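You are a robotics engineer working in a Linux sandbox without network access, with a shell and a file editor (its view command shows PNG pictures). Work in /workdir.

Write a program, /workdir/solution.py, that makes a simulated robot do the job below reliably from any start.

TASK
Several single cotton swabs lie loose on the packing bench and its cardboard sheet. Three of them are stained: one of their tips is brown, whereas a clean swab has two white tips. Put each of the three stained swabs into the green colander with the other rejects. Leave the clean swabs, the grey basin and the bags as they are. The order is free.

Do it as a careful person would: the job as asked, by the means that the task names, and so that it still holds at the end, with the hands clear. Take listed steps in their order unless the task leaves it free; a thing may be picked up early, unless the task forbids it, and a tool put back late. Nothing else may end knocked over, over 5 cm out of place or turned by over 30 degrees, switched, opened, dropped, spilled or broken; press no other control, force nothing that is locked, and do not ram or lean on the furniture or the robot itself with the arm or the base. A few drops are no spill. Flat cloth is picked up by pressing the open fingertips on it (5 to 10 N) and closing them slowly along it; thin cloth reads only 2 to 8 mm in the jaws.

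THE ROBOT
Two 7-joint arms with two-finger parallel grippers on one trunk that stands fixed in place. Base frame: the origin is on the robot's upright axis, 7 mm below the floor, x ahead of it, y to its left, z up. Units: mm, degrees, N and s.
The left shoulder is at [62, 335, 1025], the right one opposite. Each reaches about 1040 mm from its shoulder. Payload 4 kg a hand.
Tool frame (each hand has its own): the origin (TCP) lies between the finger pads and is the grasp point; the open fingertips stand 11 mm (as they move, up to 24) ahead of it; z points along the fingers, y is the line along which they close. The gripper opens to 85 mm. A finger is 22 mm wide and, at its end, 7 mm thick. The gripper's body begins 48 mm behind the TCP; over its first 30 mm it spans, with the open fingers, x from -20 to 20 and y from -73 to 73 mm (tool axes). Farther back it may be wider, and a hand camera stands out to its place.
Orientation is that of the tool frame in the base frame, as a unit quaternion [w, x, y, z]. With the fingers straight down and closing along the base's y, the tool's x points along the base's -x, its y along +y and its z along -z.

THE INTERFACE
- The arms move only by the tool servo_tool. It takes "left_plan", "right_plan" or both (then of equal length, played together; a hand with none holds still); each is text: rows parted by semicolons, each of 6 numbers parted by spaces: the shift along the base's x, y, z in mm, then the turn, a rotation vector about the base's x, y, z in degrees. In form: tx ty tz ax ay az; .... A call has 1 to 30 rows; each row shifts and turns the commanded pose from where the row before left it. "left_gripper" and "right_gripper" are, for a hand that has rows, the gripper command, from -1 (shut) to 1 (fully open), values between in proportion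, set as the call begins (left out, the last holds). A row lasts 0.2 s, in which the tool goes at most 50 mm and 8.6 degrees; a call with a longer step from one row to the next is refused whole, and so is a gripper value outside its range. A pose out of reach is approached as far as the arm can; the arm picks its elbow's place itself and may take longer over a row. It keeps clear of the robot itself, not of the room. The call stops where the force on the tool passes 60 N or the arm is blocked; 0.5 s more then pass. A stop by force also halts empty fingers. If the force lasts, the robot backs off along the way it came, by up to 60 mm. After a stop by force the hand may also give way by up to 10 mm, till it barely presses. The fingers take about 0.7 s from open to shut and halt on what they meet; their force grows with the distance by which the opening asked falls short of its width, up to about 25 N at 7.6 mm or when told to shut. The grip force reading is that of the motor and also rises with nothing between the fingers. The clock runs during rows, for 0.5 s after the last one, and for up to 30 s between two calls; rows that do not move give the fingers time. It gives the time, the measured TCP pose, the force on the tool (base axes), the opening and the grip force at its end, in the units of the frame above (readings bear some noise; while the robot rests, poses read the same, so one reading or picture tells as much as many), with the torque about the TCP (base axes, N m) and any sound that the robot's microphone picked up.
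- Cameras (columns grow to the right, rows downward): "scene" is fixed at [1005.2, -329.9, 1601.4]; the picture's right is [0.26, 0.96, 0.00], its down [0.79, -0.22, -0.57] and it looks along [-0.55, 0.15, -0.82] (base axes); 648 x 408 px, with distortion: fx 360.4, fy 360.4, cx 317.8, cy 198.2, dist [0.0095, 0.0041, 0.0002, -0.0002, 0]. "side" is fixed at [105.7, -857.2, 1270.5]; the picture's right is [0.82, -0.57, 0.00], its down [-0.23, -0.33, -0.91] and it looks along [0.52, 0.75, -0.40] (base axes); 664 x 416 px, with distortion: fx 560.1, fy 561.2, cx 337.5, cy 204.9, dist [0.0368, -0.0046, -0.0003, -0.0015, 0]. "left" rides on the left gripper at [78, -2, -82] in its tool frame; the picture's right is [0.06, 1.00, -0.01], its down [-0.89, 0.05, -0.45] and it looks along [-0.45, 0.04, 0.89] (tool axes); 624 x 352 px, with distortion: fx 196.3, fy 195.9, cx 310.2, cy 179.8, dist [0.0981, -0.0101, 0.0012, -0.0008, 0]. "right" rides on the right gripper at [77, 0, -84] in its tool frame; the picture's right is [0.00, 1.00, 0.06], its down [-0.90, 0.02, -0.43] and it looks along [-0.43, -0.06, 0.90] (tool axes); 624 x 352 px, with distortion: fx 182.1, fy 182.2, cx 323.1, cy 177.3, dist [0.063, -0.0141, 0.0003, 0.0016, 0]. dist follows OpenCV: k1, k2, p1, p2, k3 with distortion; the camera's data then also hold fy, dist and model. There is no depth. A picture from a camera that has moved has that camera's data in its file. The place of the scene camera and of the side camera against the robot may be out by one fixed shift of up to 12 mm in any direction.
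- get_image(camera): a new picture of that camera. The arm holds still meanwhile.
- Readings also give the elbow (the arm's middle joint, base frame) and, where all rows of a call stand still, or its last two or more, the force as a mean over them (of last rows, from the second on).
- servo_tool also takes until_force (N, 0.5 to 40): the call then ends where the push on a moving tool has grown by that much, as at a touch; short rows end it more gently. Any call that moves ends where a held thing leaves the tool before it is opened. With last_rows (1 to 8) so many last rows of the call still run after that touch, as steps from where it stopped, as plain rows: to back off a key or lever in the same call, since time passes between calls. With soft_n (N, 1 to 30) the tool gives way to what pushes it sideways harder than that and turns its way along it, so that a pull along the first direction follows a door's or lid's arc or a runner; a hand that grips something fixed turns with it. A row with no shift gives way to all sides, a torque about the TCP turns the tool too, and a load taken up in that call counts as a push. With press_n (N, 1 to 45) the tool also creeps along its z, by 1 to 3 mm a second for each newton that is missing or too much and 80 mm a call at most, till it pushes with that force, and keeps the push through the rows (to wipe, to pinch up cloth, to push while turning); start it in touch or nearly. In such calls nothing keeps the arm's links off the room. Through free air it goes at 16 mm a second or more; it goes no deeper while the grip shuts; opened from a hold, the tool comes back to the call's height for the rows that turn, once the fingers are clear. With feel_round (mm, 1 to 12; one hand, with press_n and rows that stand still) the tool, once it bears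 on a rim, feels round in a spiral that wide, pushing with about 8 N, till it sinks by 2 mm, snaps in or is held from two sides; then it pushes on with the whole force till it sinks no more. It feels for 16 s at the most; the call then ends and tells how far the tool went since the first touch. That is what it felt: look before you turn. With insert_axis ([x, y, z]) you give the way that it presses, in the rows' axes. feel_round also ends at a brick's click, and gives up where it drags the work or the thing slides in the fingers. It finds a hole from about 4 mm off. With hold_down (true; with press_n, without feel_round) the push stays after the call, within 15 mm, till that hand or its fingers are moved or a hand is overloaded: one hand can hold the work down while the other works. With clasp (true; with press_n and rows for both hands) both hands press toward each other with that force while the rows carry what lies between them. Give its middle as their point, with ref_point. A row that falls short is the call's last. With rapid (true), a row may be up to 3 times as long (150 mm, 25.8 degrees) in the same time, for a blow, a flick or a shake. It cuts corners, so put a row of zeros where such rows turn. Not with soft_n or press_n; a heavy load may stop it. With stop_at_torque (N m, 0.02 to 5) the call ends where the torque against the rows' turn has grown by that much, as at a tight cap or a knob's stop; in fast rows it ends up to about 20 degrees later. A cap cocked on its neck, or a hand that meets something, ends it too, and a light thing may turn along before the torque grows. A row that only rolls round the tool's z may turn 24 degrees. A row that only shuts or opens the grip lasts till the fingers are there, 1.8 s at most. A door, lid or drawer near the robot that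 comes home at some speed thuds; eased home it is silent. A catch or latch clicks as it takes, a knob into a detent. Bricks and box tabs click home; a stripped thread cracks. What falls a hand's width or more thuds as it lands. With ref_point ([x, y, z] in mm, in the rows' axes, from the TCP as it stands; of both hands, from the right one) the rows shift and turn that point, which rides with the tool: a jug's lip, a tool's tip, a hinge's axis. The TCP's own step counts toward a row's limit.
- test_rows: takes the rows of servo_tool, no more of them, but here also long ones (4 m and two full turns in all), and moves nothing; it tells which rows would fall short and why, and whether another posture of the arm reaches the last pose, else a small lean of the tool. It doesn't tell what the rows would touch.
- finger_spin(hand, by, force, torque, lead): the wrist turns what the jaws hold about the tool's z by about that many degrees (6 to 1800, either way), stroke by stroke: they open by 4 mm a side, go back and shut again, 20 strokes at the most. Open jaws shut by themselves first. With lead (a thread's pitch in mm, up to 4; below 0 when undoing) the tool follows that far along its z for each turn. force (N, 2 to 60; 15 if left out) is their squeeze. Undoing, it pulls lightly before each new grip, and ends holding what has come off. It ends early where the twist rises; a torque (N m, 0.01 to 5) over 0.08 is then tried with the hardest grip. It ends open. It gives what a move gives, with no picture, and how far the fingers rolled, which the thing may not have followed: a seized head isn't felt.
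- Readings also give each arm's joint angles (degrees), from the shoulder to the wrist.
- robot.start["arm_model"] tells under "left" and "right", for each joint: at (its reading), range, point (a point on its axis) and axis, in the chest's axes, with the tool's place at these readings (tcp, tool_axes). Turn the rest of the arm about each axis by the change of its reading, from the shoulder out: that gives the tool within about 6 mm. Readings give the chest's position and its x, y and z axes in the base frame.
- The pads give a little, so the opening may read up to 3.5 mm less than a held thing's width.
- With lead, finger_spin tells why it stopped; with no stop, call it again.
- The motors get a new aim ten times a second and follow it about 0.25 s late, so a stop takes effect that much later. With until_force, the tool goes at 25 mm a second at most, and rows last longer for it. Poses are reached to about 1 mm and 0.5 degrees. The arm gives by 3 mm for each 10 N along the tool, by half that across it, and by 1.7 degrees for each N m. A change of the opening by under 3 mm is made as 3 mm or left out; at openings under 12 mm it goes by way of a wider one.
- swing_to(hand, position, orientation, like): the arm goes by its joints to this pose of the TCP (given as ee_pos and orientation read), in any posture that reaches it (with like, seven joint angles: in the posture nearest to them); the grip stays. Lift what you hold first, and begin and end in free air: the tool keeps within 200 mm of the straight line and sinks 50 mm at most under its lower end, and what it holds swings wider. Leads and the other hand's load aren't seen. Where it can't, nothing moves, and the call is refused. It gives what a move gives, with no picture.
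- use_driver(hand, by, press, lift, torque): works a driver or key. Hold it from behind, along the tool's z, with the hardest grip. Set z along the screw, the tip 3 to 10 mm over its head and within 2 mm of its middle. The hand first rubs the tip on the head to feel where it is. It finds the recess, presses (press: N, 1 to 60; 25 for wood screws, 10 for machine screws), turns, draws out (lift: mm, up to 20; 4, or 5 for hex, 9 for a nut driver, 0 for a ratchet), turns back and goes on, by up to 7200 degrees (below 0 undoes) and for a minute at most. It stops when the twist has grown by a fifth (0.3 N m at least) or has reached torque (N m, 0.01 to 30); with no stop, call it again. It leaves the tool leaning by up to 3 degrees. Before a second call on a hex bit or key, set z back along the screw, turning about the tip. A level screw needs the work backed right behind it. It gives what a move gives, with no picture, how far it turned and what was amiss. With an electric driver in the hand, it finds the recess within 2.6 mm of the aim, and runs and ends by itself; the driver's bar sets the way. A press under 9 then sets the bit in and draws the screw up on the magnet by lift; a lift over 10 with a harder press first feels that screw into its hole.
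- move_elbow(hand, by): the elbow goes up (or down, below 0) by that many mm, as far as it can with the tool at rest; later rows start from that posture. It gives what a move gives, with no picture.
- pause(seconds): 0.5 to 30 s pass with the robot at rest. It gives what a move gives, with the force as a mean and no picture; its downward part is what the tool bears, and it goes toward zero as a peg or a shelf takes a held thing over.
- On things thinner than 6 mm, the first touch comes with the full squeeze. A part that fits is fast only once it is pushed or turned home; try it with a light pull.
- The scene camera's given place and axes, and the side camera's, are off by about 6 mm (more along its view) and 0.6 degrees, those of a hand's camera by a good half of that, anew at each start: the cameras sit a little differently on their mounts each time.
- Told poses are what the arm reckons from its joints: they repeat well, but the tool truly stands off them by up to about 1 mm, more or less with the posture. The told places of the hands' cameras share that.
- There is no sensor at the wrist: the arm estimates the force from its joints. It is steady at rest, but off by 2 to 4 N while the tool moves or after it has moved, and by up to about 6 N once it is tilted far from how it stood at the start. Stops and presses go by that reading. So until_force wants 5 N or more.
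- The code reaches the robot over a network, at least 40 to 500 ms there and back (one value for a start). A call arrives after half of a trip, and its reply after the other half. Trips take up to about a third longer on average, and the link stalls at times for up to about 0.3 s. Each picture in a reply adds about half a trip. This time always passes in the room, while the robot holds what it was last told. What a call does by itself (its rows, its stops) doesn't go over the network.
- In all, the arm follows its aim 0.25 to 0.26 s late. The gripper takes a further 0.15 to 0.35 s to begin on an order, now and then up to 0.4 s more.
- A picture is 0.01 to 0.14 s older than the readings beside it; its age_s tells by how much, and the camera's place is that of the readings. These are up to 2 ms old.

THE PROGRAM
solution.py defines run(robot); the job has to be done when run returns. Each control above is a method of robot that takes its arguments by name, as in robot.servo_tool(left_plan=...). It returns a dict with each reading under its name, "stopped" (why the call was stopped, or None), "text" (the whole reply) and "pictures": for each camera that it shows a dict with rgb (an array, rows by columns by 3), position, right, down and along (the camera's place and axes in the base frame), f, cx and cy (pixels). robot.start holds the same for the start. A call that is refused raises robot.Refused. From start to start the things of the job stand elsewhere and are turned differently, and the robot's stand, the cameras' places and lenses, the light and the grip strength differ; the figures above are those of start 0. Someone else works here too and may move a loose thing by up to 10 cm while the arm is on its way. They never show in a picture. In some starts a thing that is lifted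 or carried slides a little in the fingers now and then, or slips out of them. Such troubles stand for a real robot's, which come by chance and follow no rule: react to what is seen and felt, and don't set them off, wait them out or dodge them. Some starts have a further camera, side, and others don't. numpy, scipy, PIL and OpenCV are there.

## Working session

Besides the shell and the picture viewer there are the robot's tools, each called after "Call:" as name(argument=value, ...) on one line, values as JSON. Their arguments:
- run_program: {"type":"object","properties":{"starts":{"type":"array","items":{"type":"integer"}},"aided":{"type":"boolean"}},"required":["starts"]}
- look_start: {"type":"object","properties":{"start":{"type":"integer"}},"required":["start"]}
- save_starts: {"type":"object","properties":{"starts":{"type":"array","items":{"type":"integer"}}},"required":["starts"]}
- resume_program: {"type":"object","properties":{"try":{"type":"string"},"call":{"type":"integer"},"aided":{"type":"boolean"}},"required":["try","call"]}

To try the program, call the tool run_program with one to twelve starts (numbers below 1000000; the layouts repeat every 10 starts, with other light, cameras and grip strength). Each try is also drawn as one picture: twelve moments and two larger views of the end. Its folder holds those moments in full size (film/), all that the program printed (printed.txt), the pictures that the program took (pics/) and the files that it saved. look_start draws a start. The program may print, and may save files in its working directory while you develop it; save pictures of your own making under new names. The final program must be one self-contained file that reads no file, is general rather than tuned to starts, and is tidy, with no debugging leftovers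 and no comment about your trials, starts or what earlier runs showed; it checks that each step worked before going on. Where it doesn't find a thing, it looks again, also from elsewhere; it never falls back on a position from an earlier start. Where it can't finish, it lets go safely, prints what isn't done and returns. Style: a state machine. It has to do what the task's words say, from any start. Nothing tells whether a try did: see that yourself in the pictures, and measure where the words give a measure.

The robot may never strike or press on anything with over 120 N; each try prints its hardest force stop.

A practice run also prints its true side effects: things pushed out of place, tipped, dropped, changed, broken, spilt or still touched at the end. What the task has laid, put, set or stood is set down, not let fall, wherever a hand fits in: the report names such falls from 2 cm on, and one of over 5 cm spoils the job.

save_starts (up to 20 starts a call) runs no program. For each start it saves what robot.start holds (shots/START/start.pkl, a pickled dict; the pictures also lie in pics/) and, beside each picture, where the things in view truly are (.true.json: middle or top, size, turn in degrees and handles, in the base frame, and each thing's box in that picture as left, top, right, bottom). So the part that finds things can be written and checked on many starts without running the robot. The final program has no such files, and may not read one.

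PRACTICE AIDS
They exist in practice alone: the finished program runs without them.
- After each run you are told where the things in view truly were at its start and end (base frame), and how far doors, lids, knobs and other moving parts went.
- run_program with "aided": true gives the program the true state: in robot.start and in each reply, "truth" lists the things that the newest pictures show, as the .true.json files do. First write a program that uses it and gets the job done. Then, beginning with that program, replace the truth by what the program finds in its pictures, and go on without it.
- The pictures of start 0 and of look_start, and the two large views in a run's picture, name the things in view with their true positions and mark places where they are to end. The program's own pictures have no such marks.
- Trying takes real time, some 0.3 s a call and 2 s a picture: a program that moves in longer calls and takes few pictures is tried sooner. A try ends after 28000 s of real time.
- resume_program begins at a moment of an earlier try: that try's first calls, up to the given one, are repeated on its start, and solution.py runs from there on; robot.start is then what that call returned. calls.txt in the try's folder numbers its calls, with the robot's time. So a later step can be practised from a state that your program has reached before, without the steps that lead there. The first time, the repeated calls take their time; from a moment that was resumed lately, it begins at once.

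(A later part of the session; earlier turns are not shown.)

Call:
run_program(starts=[42,43,44,48])

```text
start 42: the program ran to its end; ended at 160 s after 74 calls; force stops 0; side effects: none; picture: runs/005_start42/film.png
truly, at the start (base frame, mm): stained swab middle [814.0, -486.0, 717.0], turned -1.0 degrees; colander middle [356.0, 11.0, 746.0], turned -49.0 degrees; stained swab middle [751.0, -248.0, 717.0], turned 21.0 degrees; stained swab middle [572.0, -314.0, 717.0], turned 64.0 degrees; lopsided swab middle [354.0, 32.0, 759.0], turned 77.0 degrees; lopsided swab middle [367.0, 18.0, 758.0], turned 96.0 degrees; lopsided swab middle [391.0, 11.0, 758.0], turned 62.0 degrees; lopsided swab middle [376.0, 31.0, 758.0], turned -13.0 degrees; one-tipped swab middle [394.0, 13.0, 758.0], turned 74.0 degrees; lopsided swab middle [365.0, 1.0, 756.0], turned 131.0 degrees; lopsided swab middle [380.0, 23.0, 756.0], turned 110.0 degrees; lopsided swab middle [344.0, 27.0, 756.0], turned 119.0 degrees; lopsided swab middle [361.0, 5.0, 755.0], turned -35.0 degrees; lopsided swab middle [389.0, 6.0, 752.0], turned 98.0 degrees; lopsided swab middle [352.0, -6.0, 754.0], turned 73.0 degrees; cotton swab middle [483.0, -22.0, 774.0], turned -80.0 degrees
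truly, at the end (base frame, mm): stained swab middle [356.0, 13.0, 762.0], turned 53.0 degrees; colander middle [356.0, 11.0, 746.0], turned -49.0 degrees; stained swab middle [362.0, 6.0, 762.0], turned 52.0 degrees; stained swab middle [359.0, 10.0, 761.0], turned 52.0 degrees; cotton swab middle [505.0, -101.0, 770.0], turned -25.0 degrees; cotton swab middle [520.0, -88.0, 772.0], turned -36.0 degrees; cotton swab middle [508.0, -74.0, 772.0], turned 149.0 degrees; cotton swab middle [522.0, -76.0, 774.0], turned 138.0 degrees; cotton swab middle [502.0, -71.0, 768.0], turned -17.0 degrees; cotton swab middle [522.0, -67.0, 773.0], turned 134.0 degrees; cotton swab middle [517.0, -54.0, 776.0], turned -13.0 degrees; cotton swab middle [511.0, -50.0, 775.0], turned -1.0 degrees; cotton swab middle [506.0, -85.0, 758.0], turned -36.0 degrees; cotton swab middle [522.0, -76.0, 766.0], turned -30.0 degrees; cotton swab middle [548.0, -93.0, 768.0], turned -4.0 degrees; cotton swab middle [501.0, -87.0, 755.0], turned -56.0 degrees
truly, parts that move: packing scale tare button slides from 0 (shut) to 2 (open) mm: -0 at the start, -0 to -0 on the way, -0 at the end
rue [578.9  39.6 889.7] [ 0.6 -0.6 -0.1] 0.0 [-1.0, -2.4, -0.1] [56, 40, 34, 92, -43, 33, 35]  
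    LOOK [578.9, 39.6, 889.7] [-0.071, 0.927, 0.302, 0.213] 0.0
    142.3 right True [ 730.6 -168.9  889.9] [ 0.9 -0.7  0.1] 0.0 [1.1, -3.1, -0.4] [34, 47, 38, 80, -45, 41, 32]  
    LOOK [730.6, -168.9, 889.9] [-0.027, 0.967, 0.12, 0.222] 0.0
    145.4 right True [ 729.2 -381.7  890.2] [ 0.7 -0.6  0.4] 0.0 [1.8, 0.2, 1.5] [18, 45, 41, 84, -49, 40, 37]  
    LOOK [729.2, -381.7, 890.2] [0.007, 0.974, -0.031, 0.226] 0.0
    148.3 right True [ 539.4 -300.9  890.2] [0.5 0.3 0.4] 0.0 [1.1, -1.7, 2.1] [29, 23, 34, 122, -52, 18, 50]  
    LOOK [539.4, -300.9, 890.2] [-0.009, 0.974, 0.033, 0.225] 0.0
    151.2 right True [ 399.3 -184.2  889.8] [ 0.1  0.5 -0. ] 0.0 [-0.4, -2.9, 1.7] [52, 11, 35, 137, -40, 13, 42]  
    LOOK [399.3, -184.2, 889.8] [-0.042, 0.958, 0.206, 0.195] 0.0
  seen [ 544. -187.  716.] -29 False False wood 0.23 shine 0.40 over 0.00 tan 0.39 c0 0.01 c1 0.02 dB 0.08 dR -0.04 yel 0.06 rg 0.06 out -0.78
  seen [467.  95. 716.] -132 False False wood 0.20 shine 0.53 over 0.00 tan 0.38 c0 0.02 c1 0.03 dB 0.08 dR -0.03 yel 0.04 rg 0.05 out -0.87
  seen [ 791. -413.  716.] 110 False False wood 0.19 shine 0.37 over 0.00 tan 0.16 c0 0.01 c1 0.01 dB 0.08 dR -0.10 yel 0.03 rg 0.03 out -0.31
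  seen [ 790. -414.  716.] -71 False False wood 0.19 shine 0.39 over 0.00 tan 0.17 c0 0.01 c1 0.02 dB 0.01 dR -0.10 yel 0.01 rg 0.04 out -0.35
  seen [ 540. -187.  716.] 151 False False wood 0.27 shine 0.51 over 0.00 tan 0.28 c0 0.02 c1 0.02 dB -0.01 dR -0.11 yel -0.00 rg -0.00 out -0.87
  seen [ 792. -414.  716.] -71 False False wood 0.16 shine 0.43 over 0.00 tan 0.14 c0 0.01 c1 0.02 dB 0.04 dR -0.06 yel -0.00 rg 0.02 out -0.34
  seen [ 542. -186.  716.] 151 False False wood 0.27 shine 0.44 over 0.00 tan 0.32 c0 0.02 c1 0.02 dB -0.03 dR -0.09 yel -0.03 rg -0.04 out -0.88
  seen [467.  96. 716.] 48 False False wood 0.19 shine 0.52 over 0.00 tan 0.41 c0 0.03 c1 0.06 dB 0.01 dR -0.20 yel 0.01 rg 0.00 out -0.89
  seen [ 794. -414.  716.] 108 False False wood 0.21 shine 0.32 over 0.00 tan 0.20 c0 0.01 c1 0.03 dB 0.00 dR -0.06 yel -0.00 rg 0.01 out -0.35
STATE finish
    158.5 right True [ 399.5 -184.4  889.8] [ 0.3  0.3 -0. ] 0.0 [-0.3, -2.8, 1.9] [52, 11, 35, 137, -40, 13, 42]  
    160.4 right True [ 448.2 -171.8 1001.8] [ 0.5 -0.7  0.4] 0.0 [-0.3, -1.2, 0.8] [70, 2, 51, 121, -7, 33, 11]  
STATE report
Done: the stained swabs are in the colander, and none is left on the bench.

start 43: the program ran to its end; ended at 160 s after 76 calls; force stops 0; side effects: none; picture: runs/005_start43/film.png
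truly, at the start (base frame, mm): stained swab middle [912.0, -358.0, 723.0], turned -10.0 degrees; colander middle [414.0, 19.0, 752.0], turned -50.0 degrees; stained swab middle [804.0, -249.0, 723.0], turned 20.0 degrees; stained swab middle [623.0, -308.0, 723.0], turned 50.0 degrees; cotton swab middle [566.0, 13.0, 777.0], turned -157.0 degrees; cotton swab middle [541.0, -17.0, 780.0], turned -82.0 degrees; cotton swab middle [589.0, 29.0, 769.0], turned -164.0 degrees; cotton swab middle [594.0, 15.0, 772.0], turned 33.0 degrees; cotton swab middle [584.0, 22.0, 768.0], turned -169.0 degrees; cotton swab middle [580.0, 19.0, 768.0], turned -171.0 degrees; cotton swab middle [571.0, -6.0, 773.0], turned -41.0 degrees; cotton swab middle [581.0, 25.0, 766.0], turned -167.0 degrees; cotton swab middle [583.0, 9.0, 770.0], turned -157.0 degrees; cotton swab middle [573.0, -4.0, 770.0], turned -33.0 degrees; cotton swab middle [581.0, 7.0, 768.0], turned -117.0 degrees; cotton swab middle [586.0, -13.0, 775.0], turned -16.0 degrees
truly, at the end (base frame, mm): stained swab middle [411.0, 19.0, 768.0], turned 18.0 degrees; colander middle [414.0, 19.0, 752.0], turned -50.0 degrees; stained swab middle [425.0, 11.0, 769.0], turned 41.0 degrees; stained swab middle [417.0, 17.0, 767.0], turned 49.0 degrees; cotton swab middle [562.0, -96.0, 776.0], turned -27.0 degrees; cotton swab middle [468.0, -111.0, 743.0], turned -32.0 degrees; cotton swab middle [471.0, -106.0, 744.0], turned -32.0 degrees; cotton swab middle [473.0, -101.0, 744.0], turned -32.0 degrees; cotton swab middle [465.0, -112.0, 739.0], turned -32.0 degrees; cotton swab middle [469.0, -108.0, 740.0], turned -32.0 degrees; cotton swab middle [462.0, -118.0, 737.0], turned -32.0 degrees; cotton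 swab middle [476.0, -96.0, 743.0], turned -32.0 degrees; cotton swab middle [472.0, -103.0, 740.0], turned -32.0 degrees; cotton swab middle [458.0, -124.0, 734.0], turned -32.0 degrees; cotton swab middle [564.0, -70.0, 778.0], turned 147.0 degrees; cotton swab middle [474.0, -99.0, 740.0], turned -32.0 degrees
truly, parts that move: packing scale tare button slides from 0 (shut) to 2 (open) mm: -0 at the start, -0 to -0 on the way, -0 at the end
  894.4] [-1.2  0.5 -0.1] 0.0 [0.7, -1.1, 2.4] [12, 20, 12, 122, -23, 13, 24]  
    LOOK [534.6, -301.8, 894.4] [-0.009, 0.974, 0.036, 0.226] 0.0
    151.5 right True [ 395.2 -186.5  894. ] [-0.6 -0.6 -0.5] 0.0 [0.2, -0.1, 0.9] [31, 9, 10, 138, -15, 10, 17]  
    LOOK [395.2, -186.5, 894.0] [-0.042, 0.957, 0.205, 0.202] 0.0
  seen [ 598. -186.  721.] -30 False False wood 0.14 shine 0.41 over 0.00 tan 0.28 c0 0.03 c1 0.03 dB 0.11 dR -0.02 yel 0.02 rg 0.02 out -0.56
  seen [530. 102. 721.] -133 False False wood 0.09 shine 0.40 over 0.00 tan 0.29 c0 0.04 c1 0.06 dB 0.01 dR -0.13 yel -0.03 rg -0.01 out -0.61
  seen [525. 101. 721.] 47 False False wood 0.14 shine 0.50 over 0.00 tan 0.32 c0 0.04 c1 0.05 dB 0.07 dR -0.14 yel 0.01 rg 0.01 out -0.73
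  seen [ 857. -413.  721.] -25 False False wood 0.09 shine 0.23 over 0.00 tan 0.12 c0 0.02 c1 0.03 dB 0.02 dR -0.09 yel -0.00 rg 0.01 out -0.20
  seen [ 858. -413.  721.] 155 False False wood 0.11 shine 0.23 over 0.00 tan 0.11 c0 0.02 c1 0.02 dB 0.03 dR -0.13 yel 0.01 rg 0.01 out -0.23
  seen [ 594. -182.  721.] 150 False False wood 0.20 shine 0.42 over 0.00 tan 0.26 c0 0.03 c1 0.03 dB 0.01 dR -0.10 yel 0.02 rg -0.01 out -0.67
  seen [457. -94. 721.] 148 False False wood 0.10 shine 0.03 over 0.00 tan 0.13 c0 0.06 c1 0.09 dB 0.11 dR -0.00 yel 0.10 rg 0.04 out -0.13
  seen [530. 105. 721.] 48 False False wood 0.15 shine 0.47 over 0.00 tan 0.34 c0 0.04 c1 0.07 dB 0.16 dR -0.03 yel 0.02 rg -0.03 out -0.45
  seen [ 596. -182.  721.] 150 False False wood 0.18 shine 0.41 over 0.00 tan 0.27 c0 0.03 c1 0.03 dB -0.01 dR -0.12 yel 0.00 rg -0.00 out -0.69
  seen [270.  33. 721.] 134 False False wood 0.08 shine 0.06 over 0.03 tan 0.16 c0 0.03 c1 0.04 dB 0.22 dR 0.04 yel 0.12 rg 0.04 out 0.28
  seen [ 462. -196.  721.] 136 False False wood 0.05 shine 0.04 over 0.00 tan 0.12 c0 0.03 c1 0.05 dB 0.33 dR 0.04 yel 0.20 rg 0.09 out 0.16
  seen [513. 174. 721.] 148 False False wood 0.06 shine 0.11 over 0.01 tan 0.21 c0 0.06 c1 0.07 dB -0.13 dR -0.12 yel -0.04 rg -0.02 out -0.07
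  seen [ 424. -151.  721.] -54 False False wood 0.06 shine 0.03 over 0.00 tan 0.07 c0 0.04 c1 0.05 dB 0.04 dR 0.01 yel 0.07 rg 0.04 out 0.08
STATE finish
    158.1 right True [ 395.2 -186.6  894.3] [-0.6 -0.7 -0.2] 0.0 [0.3, -0.2, 0.9] [31, 9, 10, 138, -15, 10, 17]  
    159.9 right True [ 448.  -171.2 1002.3] [ 0.3 -0.1  0.9] 0.0 [-0.6, -0.4, -0.1] [36, 2, 16, 119, -4, 33, 8]  
STATE report
Done: the stained swabs are in the colander, and none is left on the bench.

start 44: the program ran to its end; ended at 170 s after 86 calls; force stops 0; side effects: none; picture: runs/005_start44/film.png
truly, at the start (base frame, mm): stained swab middle [793.0, -511.0, 729.0], turned 144.0 degrees; colander middle [400.0, 34.0, 757.0], turned -49.0 degrees; stained swab middle [792.0, -230.0, 729.0], turned 21.0 degrees; stained swab middle [633.0, -314.0, 729.0], turned 82.0 degrees; cotton swab middle [527.0, 0.0, 785.0], turned -81.0 degrees; cotton swab middle [552.0, 30.0, 782.0], turned -156.0 degrees; one-tipped swab middle [562.0, -26.0, 784.0], turned -22.0 degrees; cotton swab middle [554.0, -30.0, 787.0], turned -3.0 degrees; cotton swab middle [560.0, -33.0, 787.0], turned -14.0 degrees; cotton swab middle [568.0, -2.0, 781.0], turned -12.0 degrees; cotton swab middle [572.0, 4.0, 780.0], turned -16.0 degrees; cotton swab middle [557.0, 10.0, 778.0], turned -40.0 degrees; cotton swab middle [576.0, -11.0, 782.0], turned -14.0 degrees; cotton swab middle [610.0, 26.0, 784.0], turned -164.0 degrees; cotton swab middle [574.0, -8.0, 781.0], turned -11.0 degrees; cotton swab middle [564.0, -23.0, 782.0], turned -22.0 degrees
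truly, at the end (base frame, mm): stained swab middle [403.0, 28.0, 774.0], turned -140.0 degrees; colander middle [400.0, 34.0, 757.0], turned -49.0 degrees; stained swab middle [402.0, 33.0, 773.0], turned 53.0 degrees; stained swab middle [398.0, 38.0, 774.0], turned 49.0 degrees; cotton swab middle [548.0, -80.0, 781.0], turned -26.0 degrees; cotton swab middle [454.0, -95.0, 748.0], turned -31.0 degrees; cotton swab middle [457.0, -90.0, 749.0], turned -31.0 degrees; cotton swab middle [459.0, -86.0, 749.0], turned -31.0 degrees; cotton swab middle [452.0, -97.0, 744.0], turned -31.0 degrees; cotton swab middle [563.0, -67.0, 783.0], turned -37.0 degrees; cotton swab middle [448.0, -102.0, 742.0], turned -31.0 degrees; cotton swab middle [456.0, -92.0, 745.0], turned -31.0 degrees; cotton swab middle [551.0, -53.0, 783.0], turned 148.0 degrees; cotton swab middle [445.0, -109.0, 739.0], turned -31.0 degrees; cotton swab middle [462.0, -80.0, 748.0], turned -31.0 degrees; cotton swab middle [458.0, -88.0, 745.0], turned -31.0 degrees
truly, parts that move: packing scale tare button slides from 0 (shut) to 2 (open) mm: -0 at the start, -0 to -0 on the way, -0 at the end
901.1] [-0.3  0.7  0.5] 0.0 [3.2, -1.9, -1.3] [22, 21, 22, 120, -31, 16, 30]  
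    LOOK [540.7, -293.6, 901.1] [-0.009, 0.974, 0.035, 0.224] 0.0
    161.1 right True [ 400.5 -177.8  901. ] [-0.5  0.1  0.4] 0.0 [2.2, -2.3, -1.0] [44, 9, 23, 136, -19, 12, 19]  
    LOOK [400.5, -177.8, 901.0] [-0.042, 0.957, 0.201, 0.203] 0.0
  seen [510. 119. 727.] -133 False False wood 0.16 shine 0.57 over 0.00 tan 0.32 c0 0.02 c1 0.05 dB 0.13 dR -0.13 yel 0.03 rg 0.03 out -0.82
  seen [ 580. -164.  727.] -30 False False wood 0.17 shine 0.50 over 0.00 tan 0.29 c0 0.02 c1 0.02 dB 0.11 dR -0.06 yel 0.02 rg 0.02 out -0.73
  seen [470. 159. 727.] 147 False False wood 0.05 shine 0.06 over 0.00 tan 0.17 c0 0.08 c1 0.28 dB 0.17 dR 0.07 yel 0.07 rg 0.03 out -0.25
  seen [506. 117. 727.] 49 False False wood 0.23 shine 0.65 over 0.00 tan 0.31 c0 0.02 c1 0.05 dB 0.16 dR -0.09 yel 0.02 rg 0.01 out -0.81
  seen [530. 236. 727.] 169 False False wood 0.04 shine 0.10 over 0.00 tan 0.09 c0 0.05 c1 0.34 dB 0.03 dR 0.04 yel -0.06 rg -0.01 out 0.02
  seen [ 842. -314.  727.] -128 False False wood 0.37 shine 0.56 over 0.00 tan 0.14 c0 0.02 c1 0.02 dB -0.01 dR -0.17 yel 0.02 rg -0.00 out -0.54
  seen [ 843. -315.  727.] -128 False False wood 0.24 shine 0.44 over 0.00 tan 0.11 c0 0.01 c1 0.02 dB 0.08 dR -0.07 yel 0.00 rg 0.01 out -0.35
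  seen [ 579. -162.  727.] -29 False False wood 0.35 shine 0.57 over 0.00 tan 0.25 c0 0.02 c1 0.03 dB 0.03 dR -0.07 yel 0.00 rg 0.01 out -0.90
  seen [ 842. -315.  727.] 53 False False wood 0.33 shine 0.53 over 0.00 tan 0.12 c0 0.02 c1 0.02 dB 0.02 dR -0.14 yel -0.01 rg 0.01 out -0.49
  seen [ 441. -101.  727.] -30 False False wood 0.13 shine 0.13 over 0.02 tan 0.09 c0 0.06 c1 0.18 dB -0.01 dR -0.03 yel 0.00 rg 0.01 out -0.17
  seen [ 580. -162.  727.] 152 False False wood 0.26 shine 0.63 over 0.00 tan 0.26 c0 0.02 c1 0.03 dB 0.19 dR -0.02 yel 0.02 rg 0.02 out -0.77
  seen [510. 124. 727.] 48 False False wood 0.16 shine 0.59 over 0.00 tan 0.34 c0 0.02 c1 0.07 dB 0.13 dR -0.10 yel 0.02 rg 0.01 out -0.81
  seen [317. -27. 727.] -55 False False wood 0.17 shine 0.08 over 0.00 tan 0.12 c0 0.03 c1 0.09 dB 0.09 dR 0.09 yel -0.01 rg 0.02 out 0.16
STATE finish
    168.2 right True [ 401.  -177.7  901.1] [-0.   0.2  0.5] 0.0 [2.2, -2.2, -0.7] [43, 9, 22, 136, -20, 12, 20]  
    169.8 right True [ 448.2 -171.5 1001.8] [ 0.5 -0.4  0.4] 0.0 [2.1, -1.8, -1.4] [48, 2, 29, 120, -6, 33, 10]  
STATE report
Done: the stained swabs are in the colander, and none is left on the bench.

start 48: the program ran to its end; ended at 145 s after 74 calls; force stops 0; side effects: none; picture: runs/005_start48/film.png
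truly, at the start (base frame, mm): stained swab middle [759.0, -354.0, 720.0], turned 84.0 degrees; colander middle [372.0, 58.0, 748.0], turned -42.0 degrees; stained swab middle [794.0, -149.0, 720.0], turned 28.0 degrees; stained swab middle [612.0, -222.0, 720.0], turned 66.0 degrees; lopsided swab middle [382.0, 50.0, 758.0], turned 136.0 degrees; one-tipped swab middle [410.0, 65.0, 761.0], turned 83.0 degrees; lopsided swab middle [406.0, 63.0, 761.0], turned 69.0 degrees; lopsided swab middle [382.0, 66.0, 759.0], turned 103.0 degrees; lopsided swab middle [369.0, 41.0, 756.0], turned 81.0 degrees; lopsided swab middle [367.0, 79.0, 760.0], turned 85.0 degrees; lopsided swab middle [377.0, 52.0, 757.0], turned -28.0 degrees; lopsided swab middle [389.0, 81.0, 760.0], turned -6.0 degrees; lopsided swab middle [395.0, 74.0, 758.0], turned 119.0 degrees; lopsided swab middle [358.0, 72.0, 757.0], turned 126.0 degrees; lopsided swab middle [405.0, 58.0, 755.0], turned 106.0 degrees; lopsided swab middle [341.0, 50.0, 755.0], turned -56.0 degrees
truly, at the end (base frame, mm): stained swab middle [374.0, 60.0, 765.0], turned -152.0 degrees; colander middle [372.0, 58.0, 748.0], turned -42.0 degrees; stained swab middle [374.0, 56.0, 763.0], turned 51.0 degrees; stained swab middle [387.0, 63.0, 763.0], turned 50.0 degrees; cotton swab middle [530.0, -32.0, 772.0], turned -19.0 degrees; cotton swab middle [441.0, -60.0, 739.0], turned -24.0 degrees; cotton swab middle [443.0, -55.0, 740.0], turned -24.0 degrees; cotton swab middle [435.0, -68.0, 733.0], turned -24.0 degrees; cotton swab middle [438.0, -62.0, 735.0], turned -24.0 degrees; cotton swab middle [444.0, -50.0, 740.0], turned -24.0 degrees; cotton swab middle [433.0, -75.0, 730.0], turned -24.0 degrees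; cotton swab middle [442.0, -57.0, 736.0], turned -24.0 degrees; cotton swab middle [438.0, -64.0, 731.0], turned -24.0 degrees; cotton swab middle [443.0, -52.0, 736.0], turned -24.0 degrees; cotton swab middle [435.0, -71.0, 729.0], turned -24.0 degrees; cotton swab middle [544.0, -18.0, 774.0], turned -28.0 degrees
truly, parts that move: packing scale tare button slides from 0 (shut) to 2 (open) mm: -0 at the start, -0 to -0 on the way, -0 at the end
c1 0.04 dB 0.07 dR -0.14 yel 0.02 rg 0.03 out -0.69
  seen [468. 151. 725.] 56 False False wood 0.19 shine 0.46 over 0.00 tan 0.30 c0 0.02 c1 0.05 dB 0.16 dR -0.04 yel 0.03 rg 0.02 out -0.56
  seen [ 816. -265.  725.] -47 False False wood 0.18 shine 0.33 over 0.00 tan 0.12 c0 0.01 c1 0.02 dB 0.02 dR -0.11 yel -0.01 rg -0.00 out -0.30
  seen [ 816. -265.  725.] 133 False False wood 0.14 shine 0.32 over 0.00 tan 0.12 c0 0.01 c1 0.02 dB 0.02 dR -0.13 yel 0.00 rg 0.01 out -0.32
  seen [ 570. -112.  725.] 158 False False wood 0.15 shine 0.40 over 0.00 tan 0.28 c0 0.01 c1 0.03 dB -0.03 dR -0.17 yel 0.01 rg -0.00 out -0.70
  seen [ 815. -265.  725.] -47 False False wood 0.13 shine 0.33 over 0.00 tan 0.14 c0 0.01 c1 0.03 dB 0.00 dR -0.10 yel -0.00 rg -0.01 out -0.30
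  seen [717. -95. 725.] 43 False False wood 0.11 shine 0.04 over 0.00 tan 0.35 c0 0.04 c1 0.06 dB 0.66 dR -0.08 yel 0.38 rg 0.20 out 0.04
  seen [ 570. -112.  725.] 159 False False wood 0.15 shine 0.42 over 0.00 tan 0.28 c0 0.01 c1 0.02 dB 0.01 dR -0.08 yel 0.01 rg 0.01 out -0.71
  seen [469. 153. 725.] 56 False False wood 0.09 shine 0.36 over 0.01 tan 0.30 c0 0.02 c1 0.06 dB 0.12 dR -0.12 yel 0.01 rg -0.02 out -0.45
  seen [434. -74. 725.] -24 False False wood 0.14 shine 0.09 over 0.00 tan 0.18 c0 0.04 c1 0.09 dB 0.08 dR 0.10 yel -0.02 rg -0.01 out -0.03
  seen [432. 193. 725.] -24 False False wood 0.15 shine 0.03 over 0.01 tan 0.21 c0 0.07 c1 0.09 dB -0.07 dR -0.02 yel 0.00 rg -0.01 out -0.04
  seen [ 411. -119.  725.] 143 False False wood 0.11 shine 0.09 over 0.00 tan 0.06 c0 0.04 c1 0.06 dB 0.25 dR 0.11 yel 0.03 rg 0.03 out 0.15
  seen [ 449. -154.  725.] 144 False False wood 0.07 shine 0.06 over 0.00 tan 0.12 c0 0.02 c1 0.07 dB 0.26 dR 0.09 yel 0.16 rg 0.09 out 0.20
  seen [484. 246. 725.] -3 False False wood 0.05 shine 0.12 over 0.01 tan 0.25 c0 0.05 c1 0.07 dB 0.11 dR -0.02 yel 0.03 rg 0.03 out -0.16
  seen [435. 180. 725.] -24 False False wood 0.05 shine 0.06 over 0.00 tan 0.14 c0 0.06 c1 0.10 dB -0.15 dR -0.05 yel 0.05 rg 0.01 out -0.17
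  seen [442. 218. 725.] -24 False False wood 0.05 shine 0.05 over 0.00 tan 0.20 c0 0.07 c1 0.08 dB 0.11 dR 0.04 yel 0.01 rg 0.01 out -0.08
STATE finish
    143.7 right True [ 398.8 -187.1  899.5] [ 0.4 -2.   0.2] 0.0 [0.0, -0.4, 2.1] [20, 9, -2, 137, -4, 11, 6]  
    145.1 right True [ 447.7 -172.3 1001.6] [ 0.  -1.2  0.2] 0.0 [0.3, -0.3, 1.1] [19, 2, -2, 120, -4, 32, 8]  
STATE report
Done: the stained swabs are in the colander, and none is left on the bench.
```

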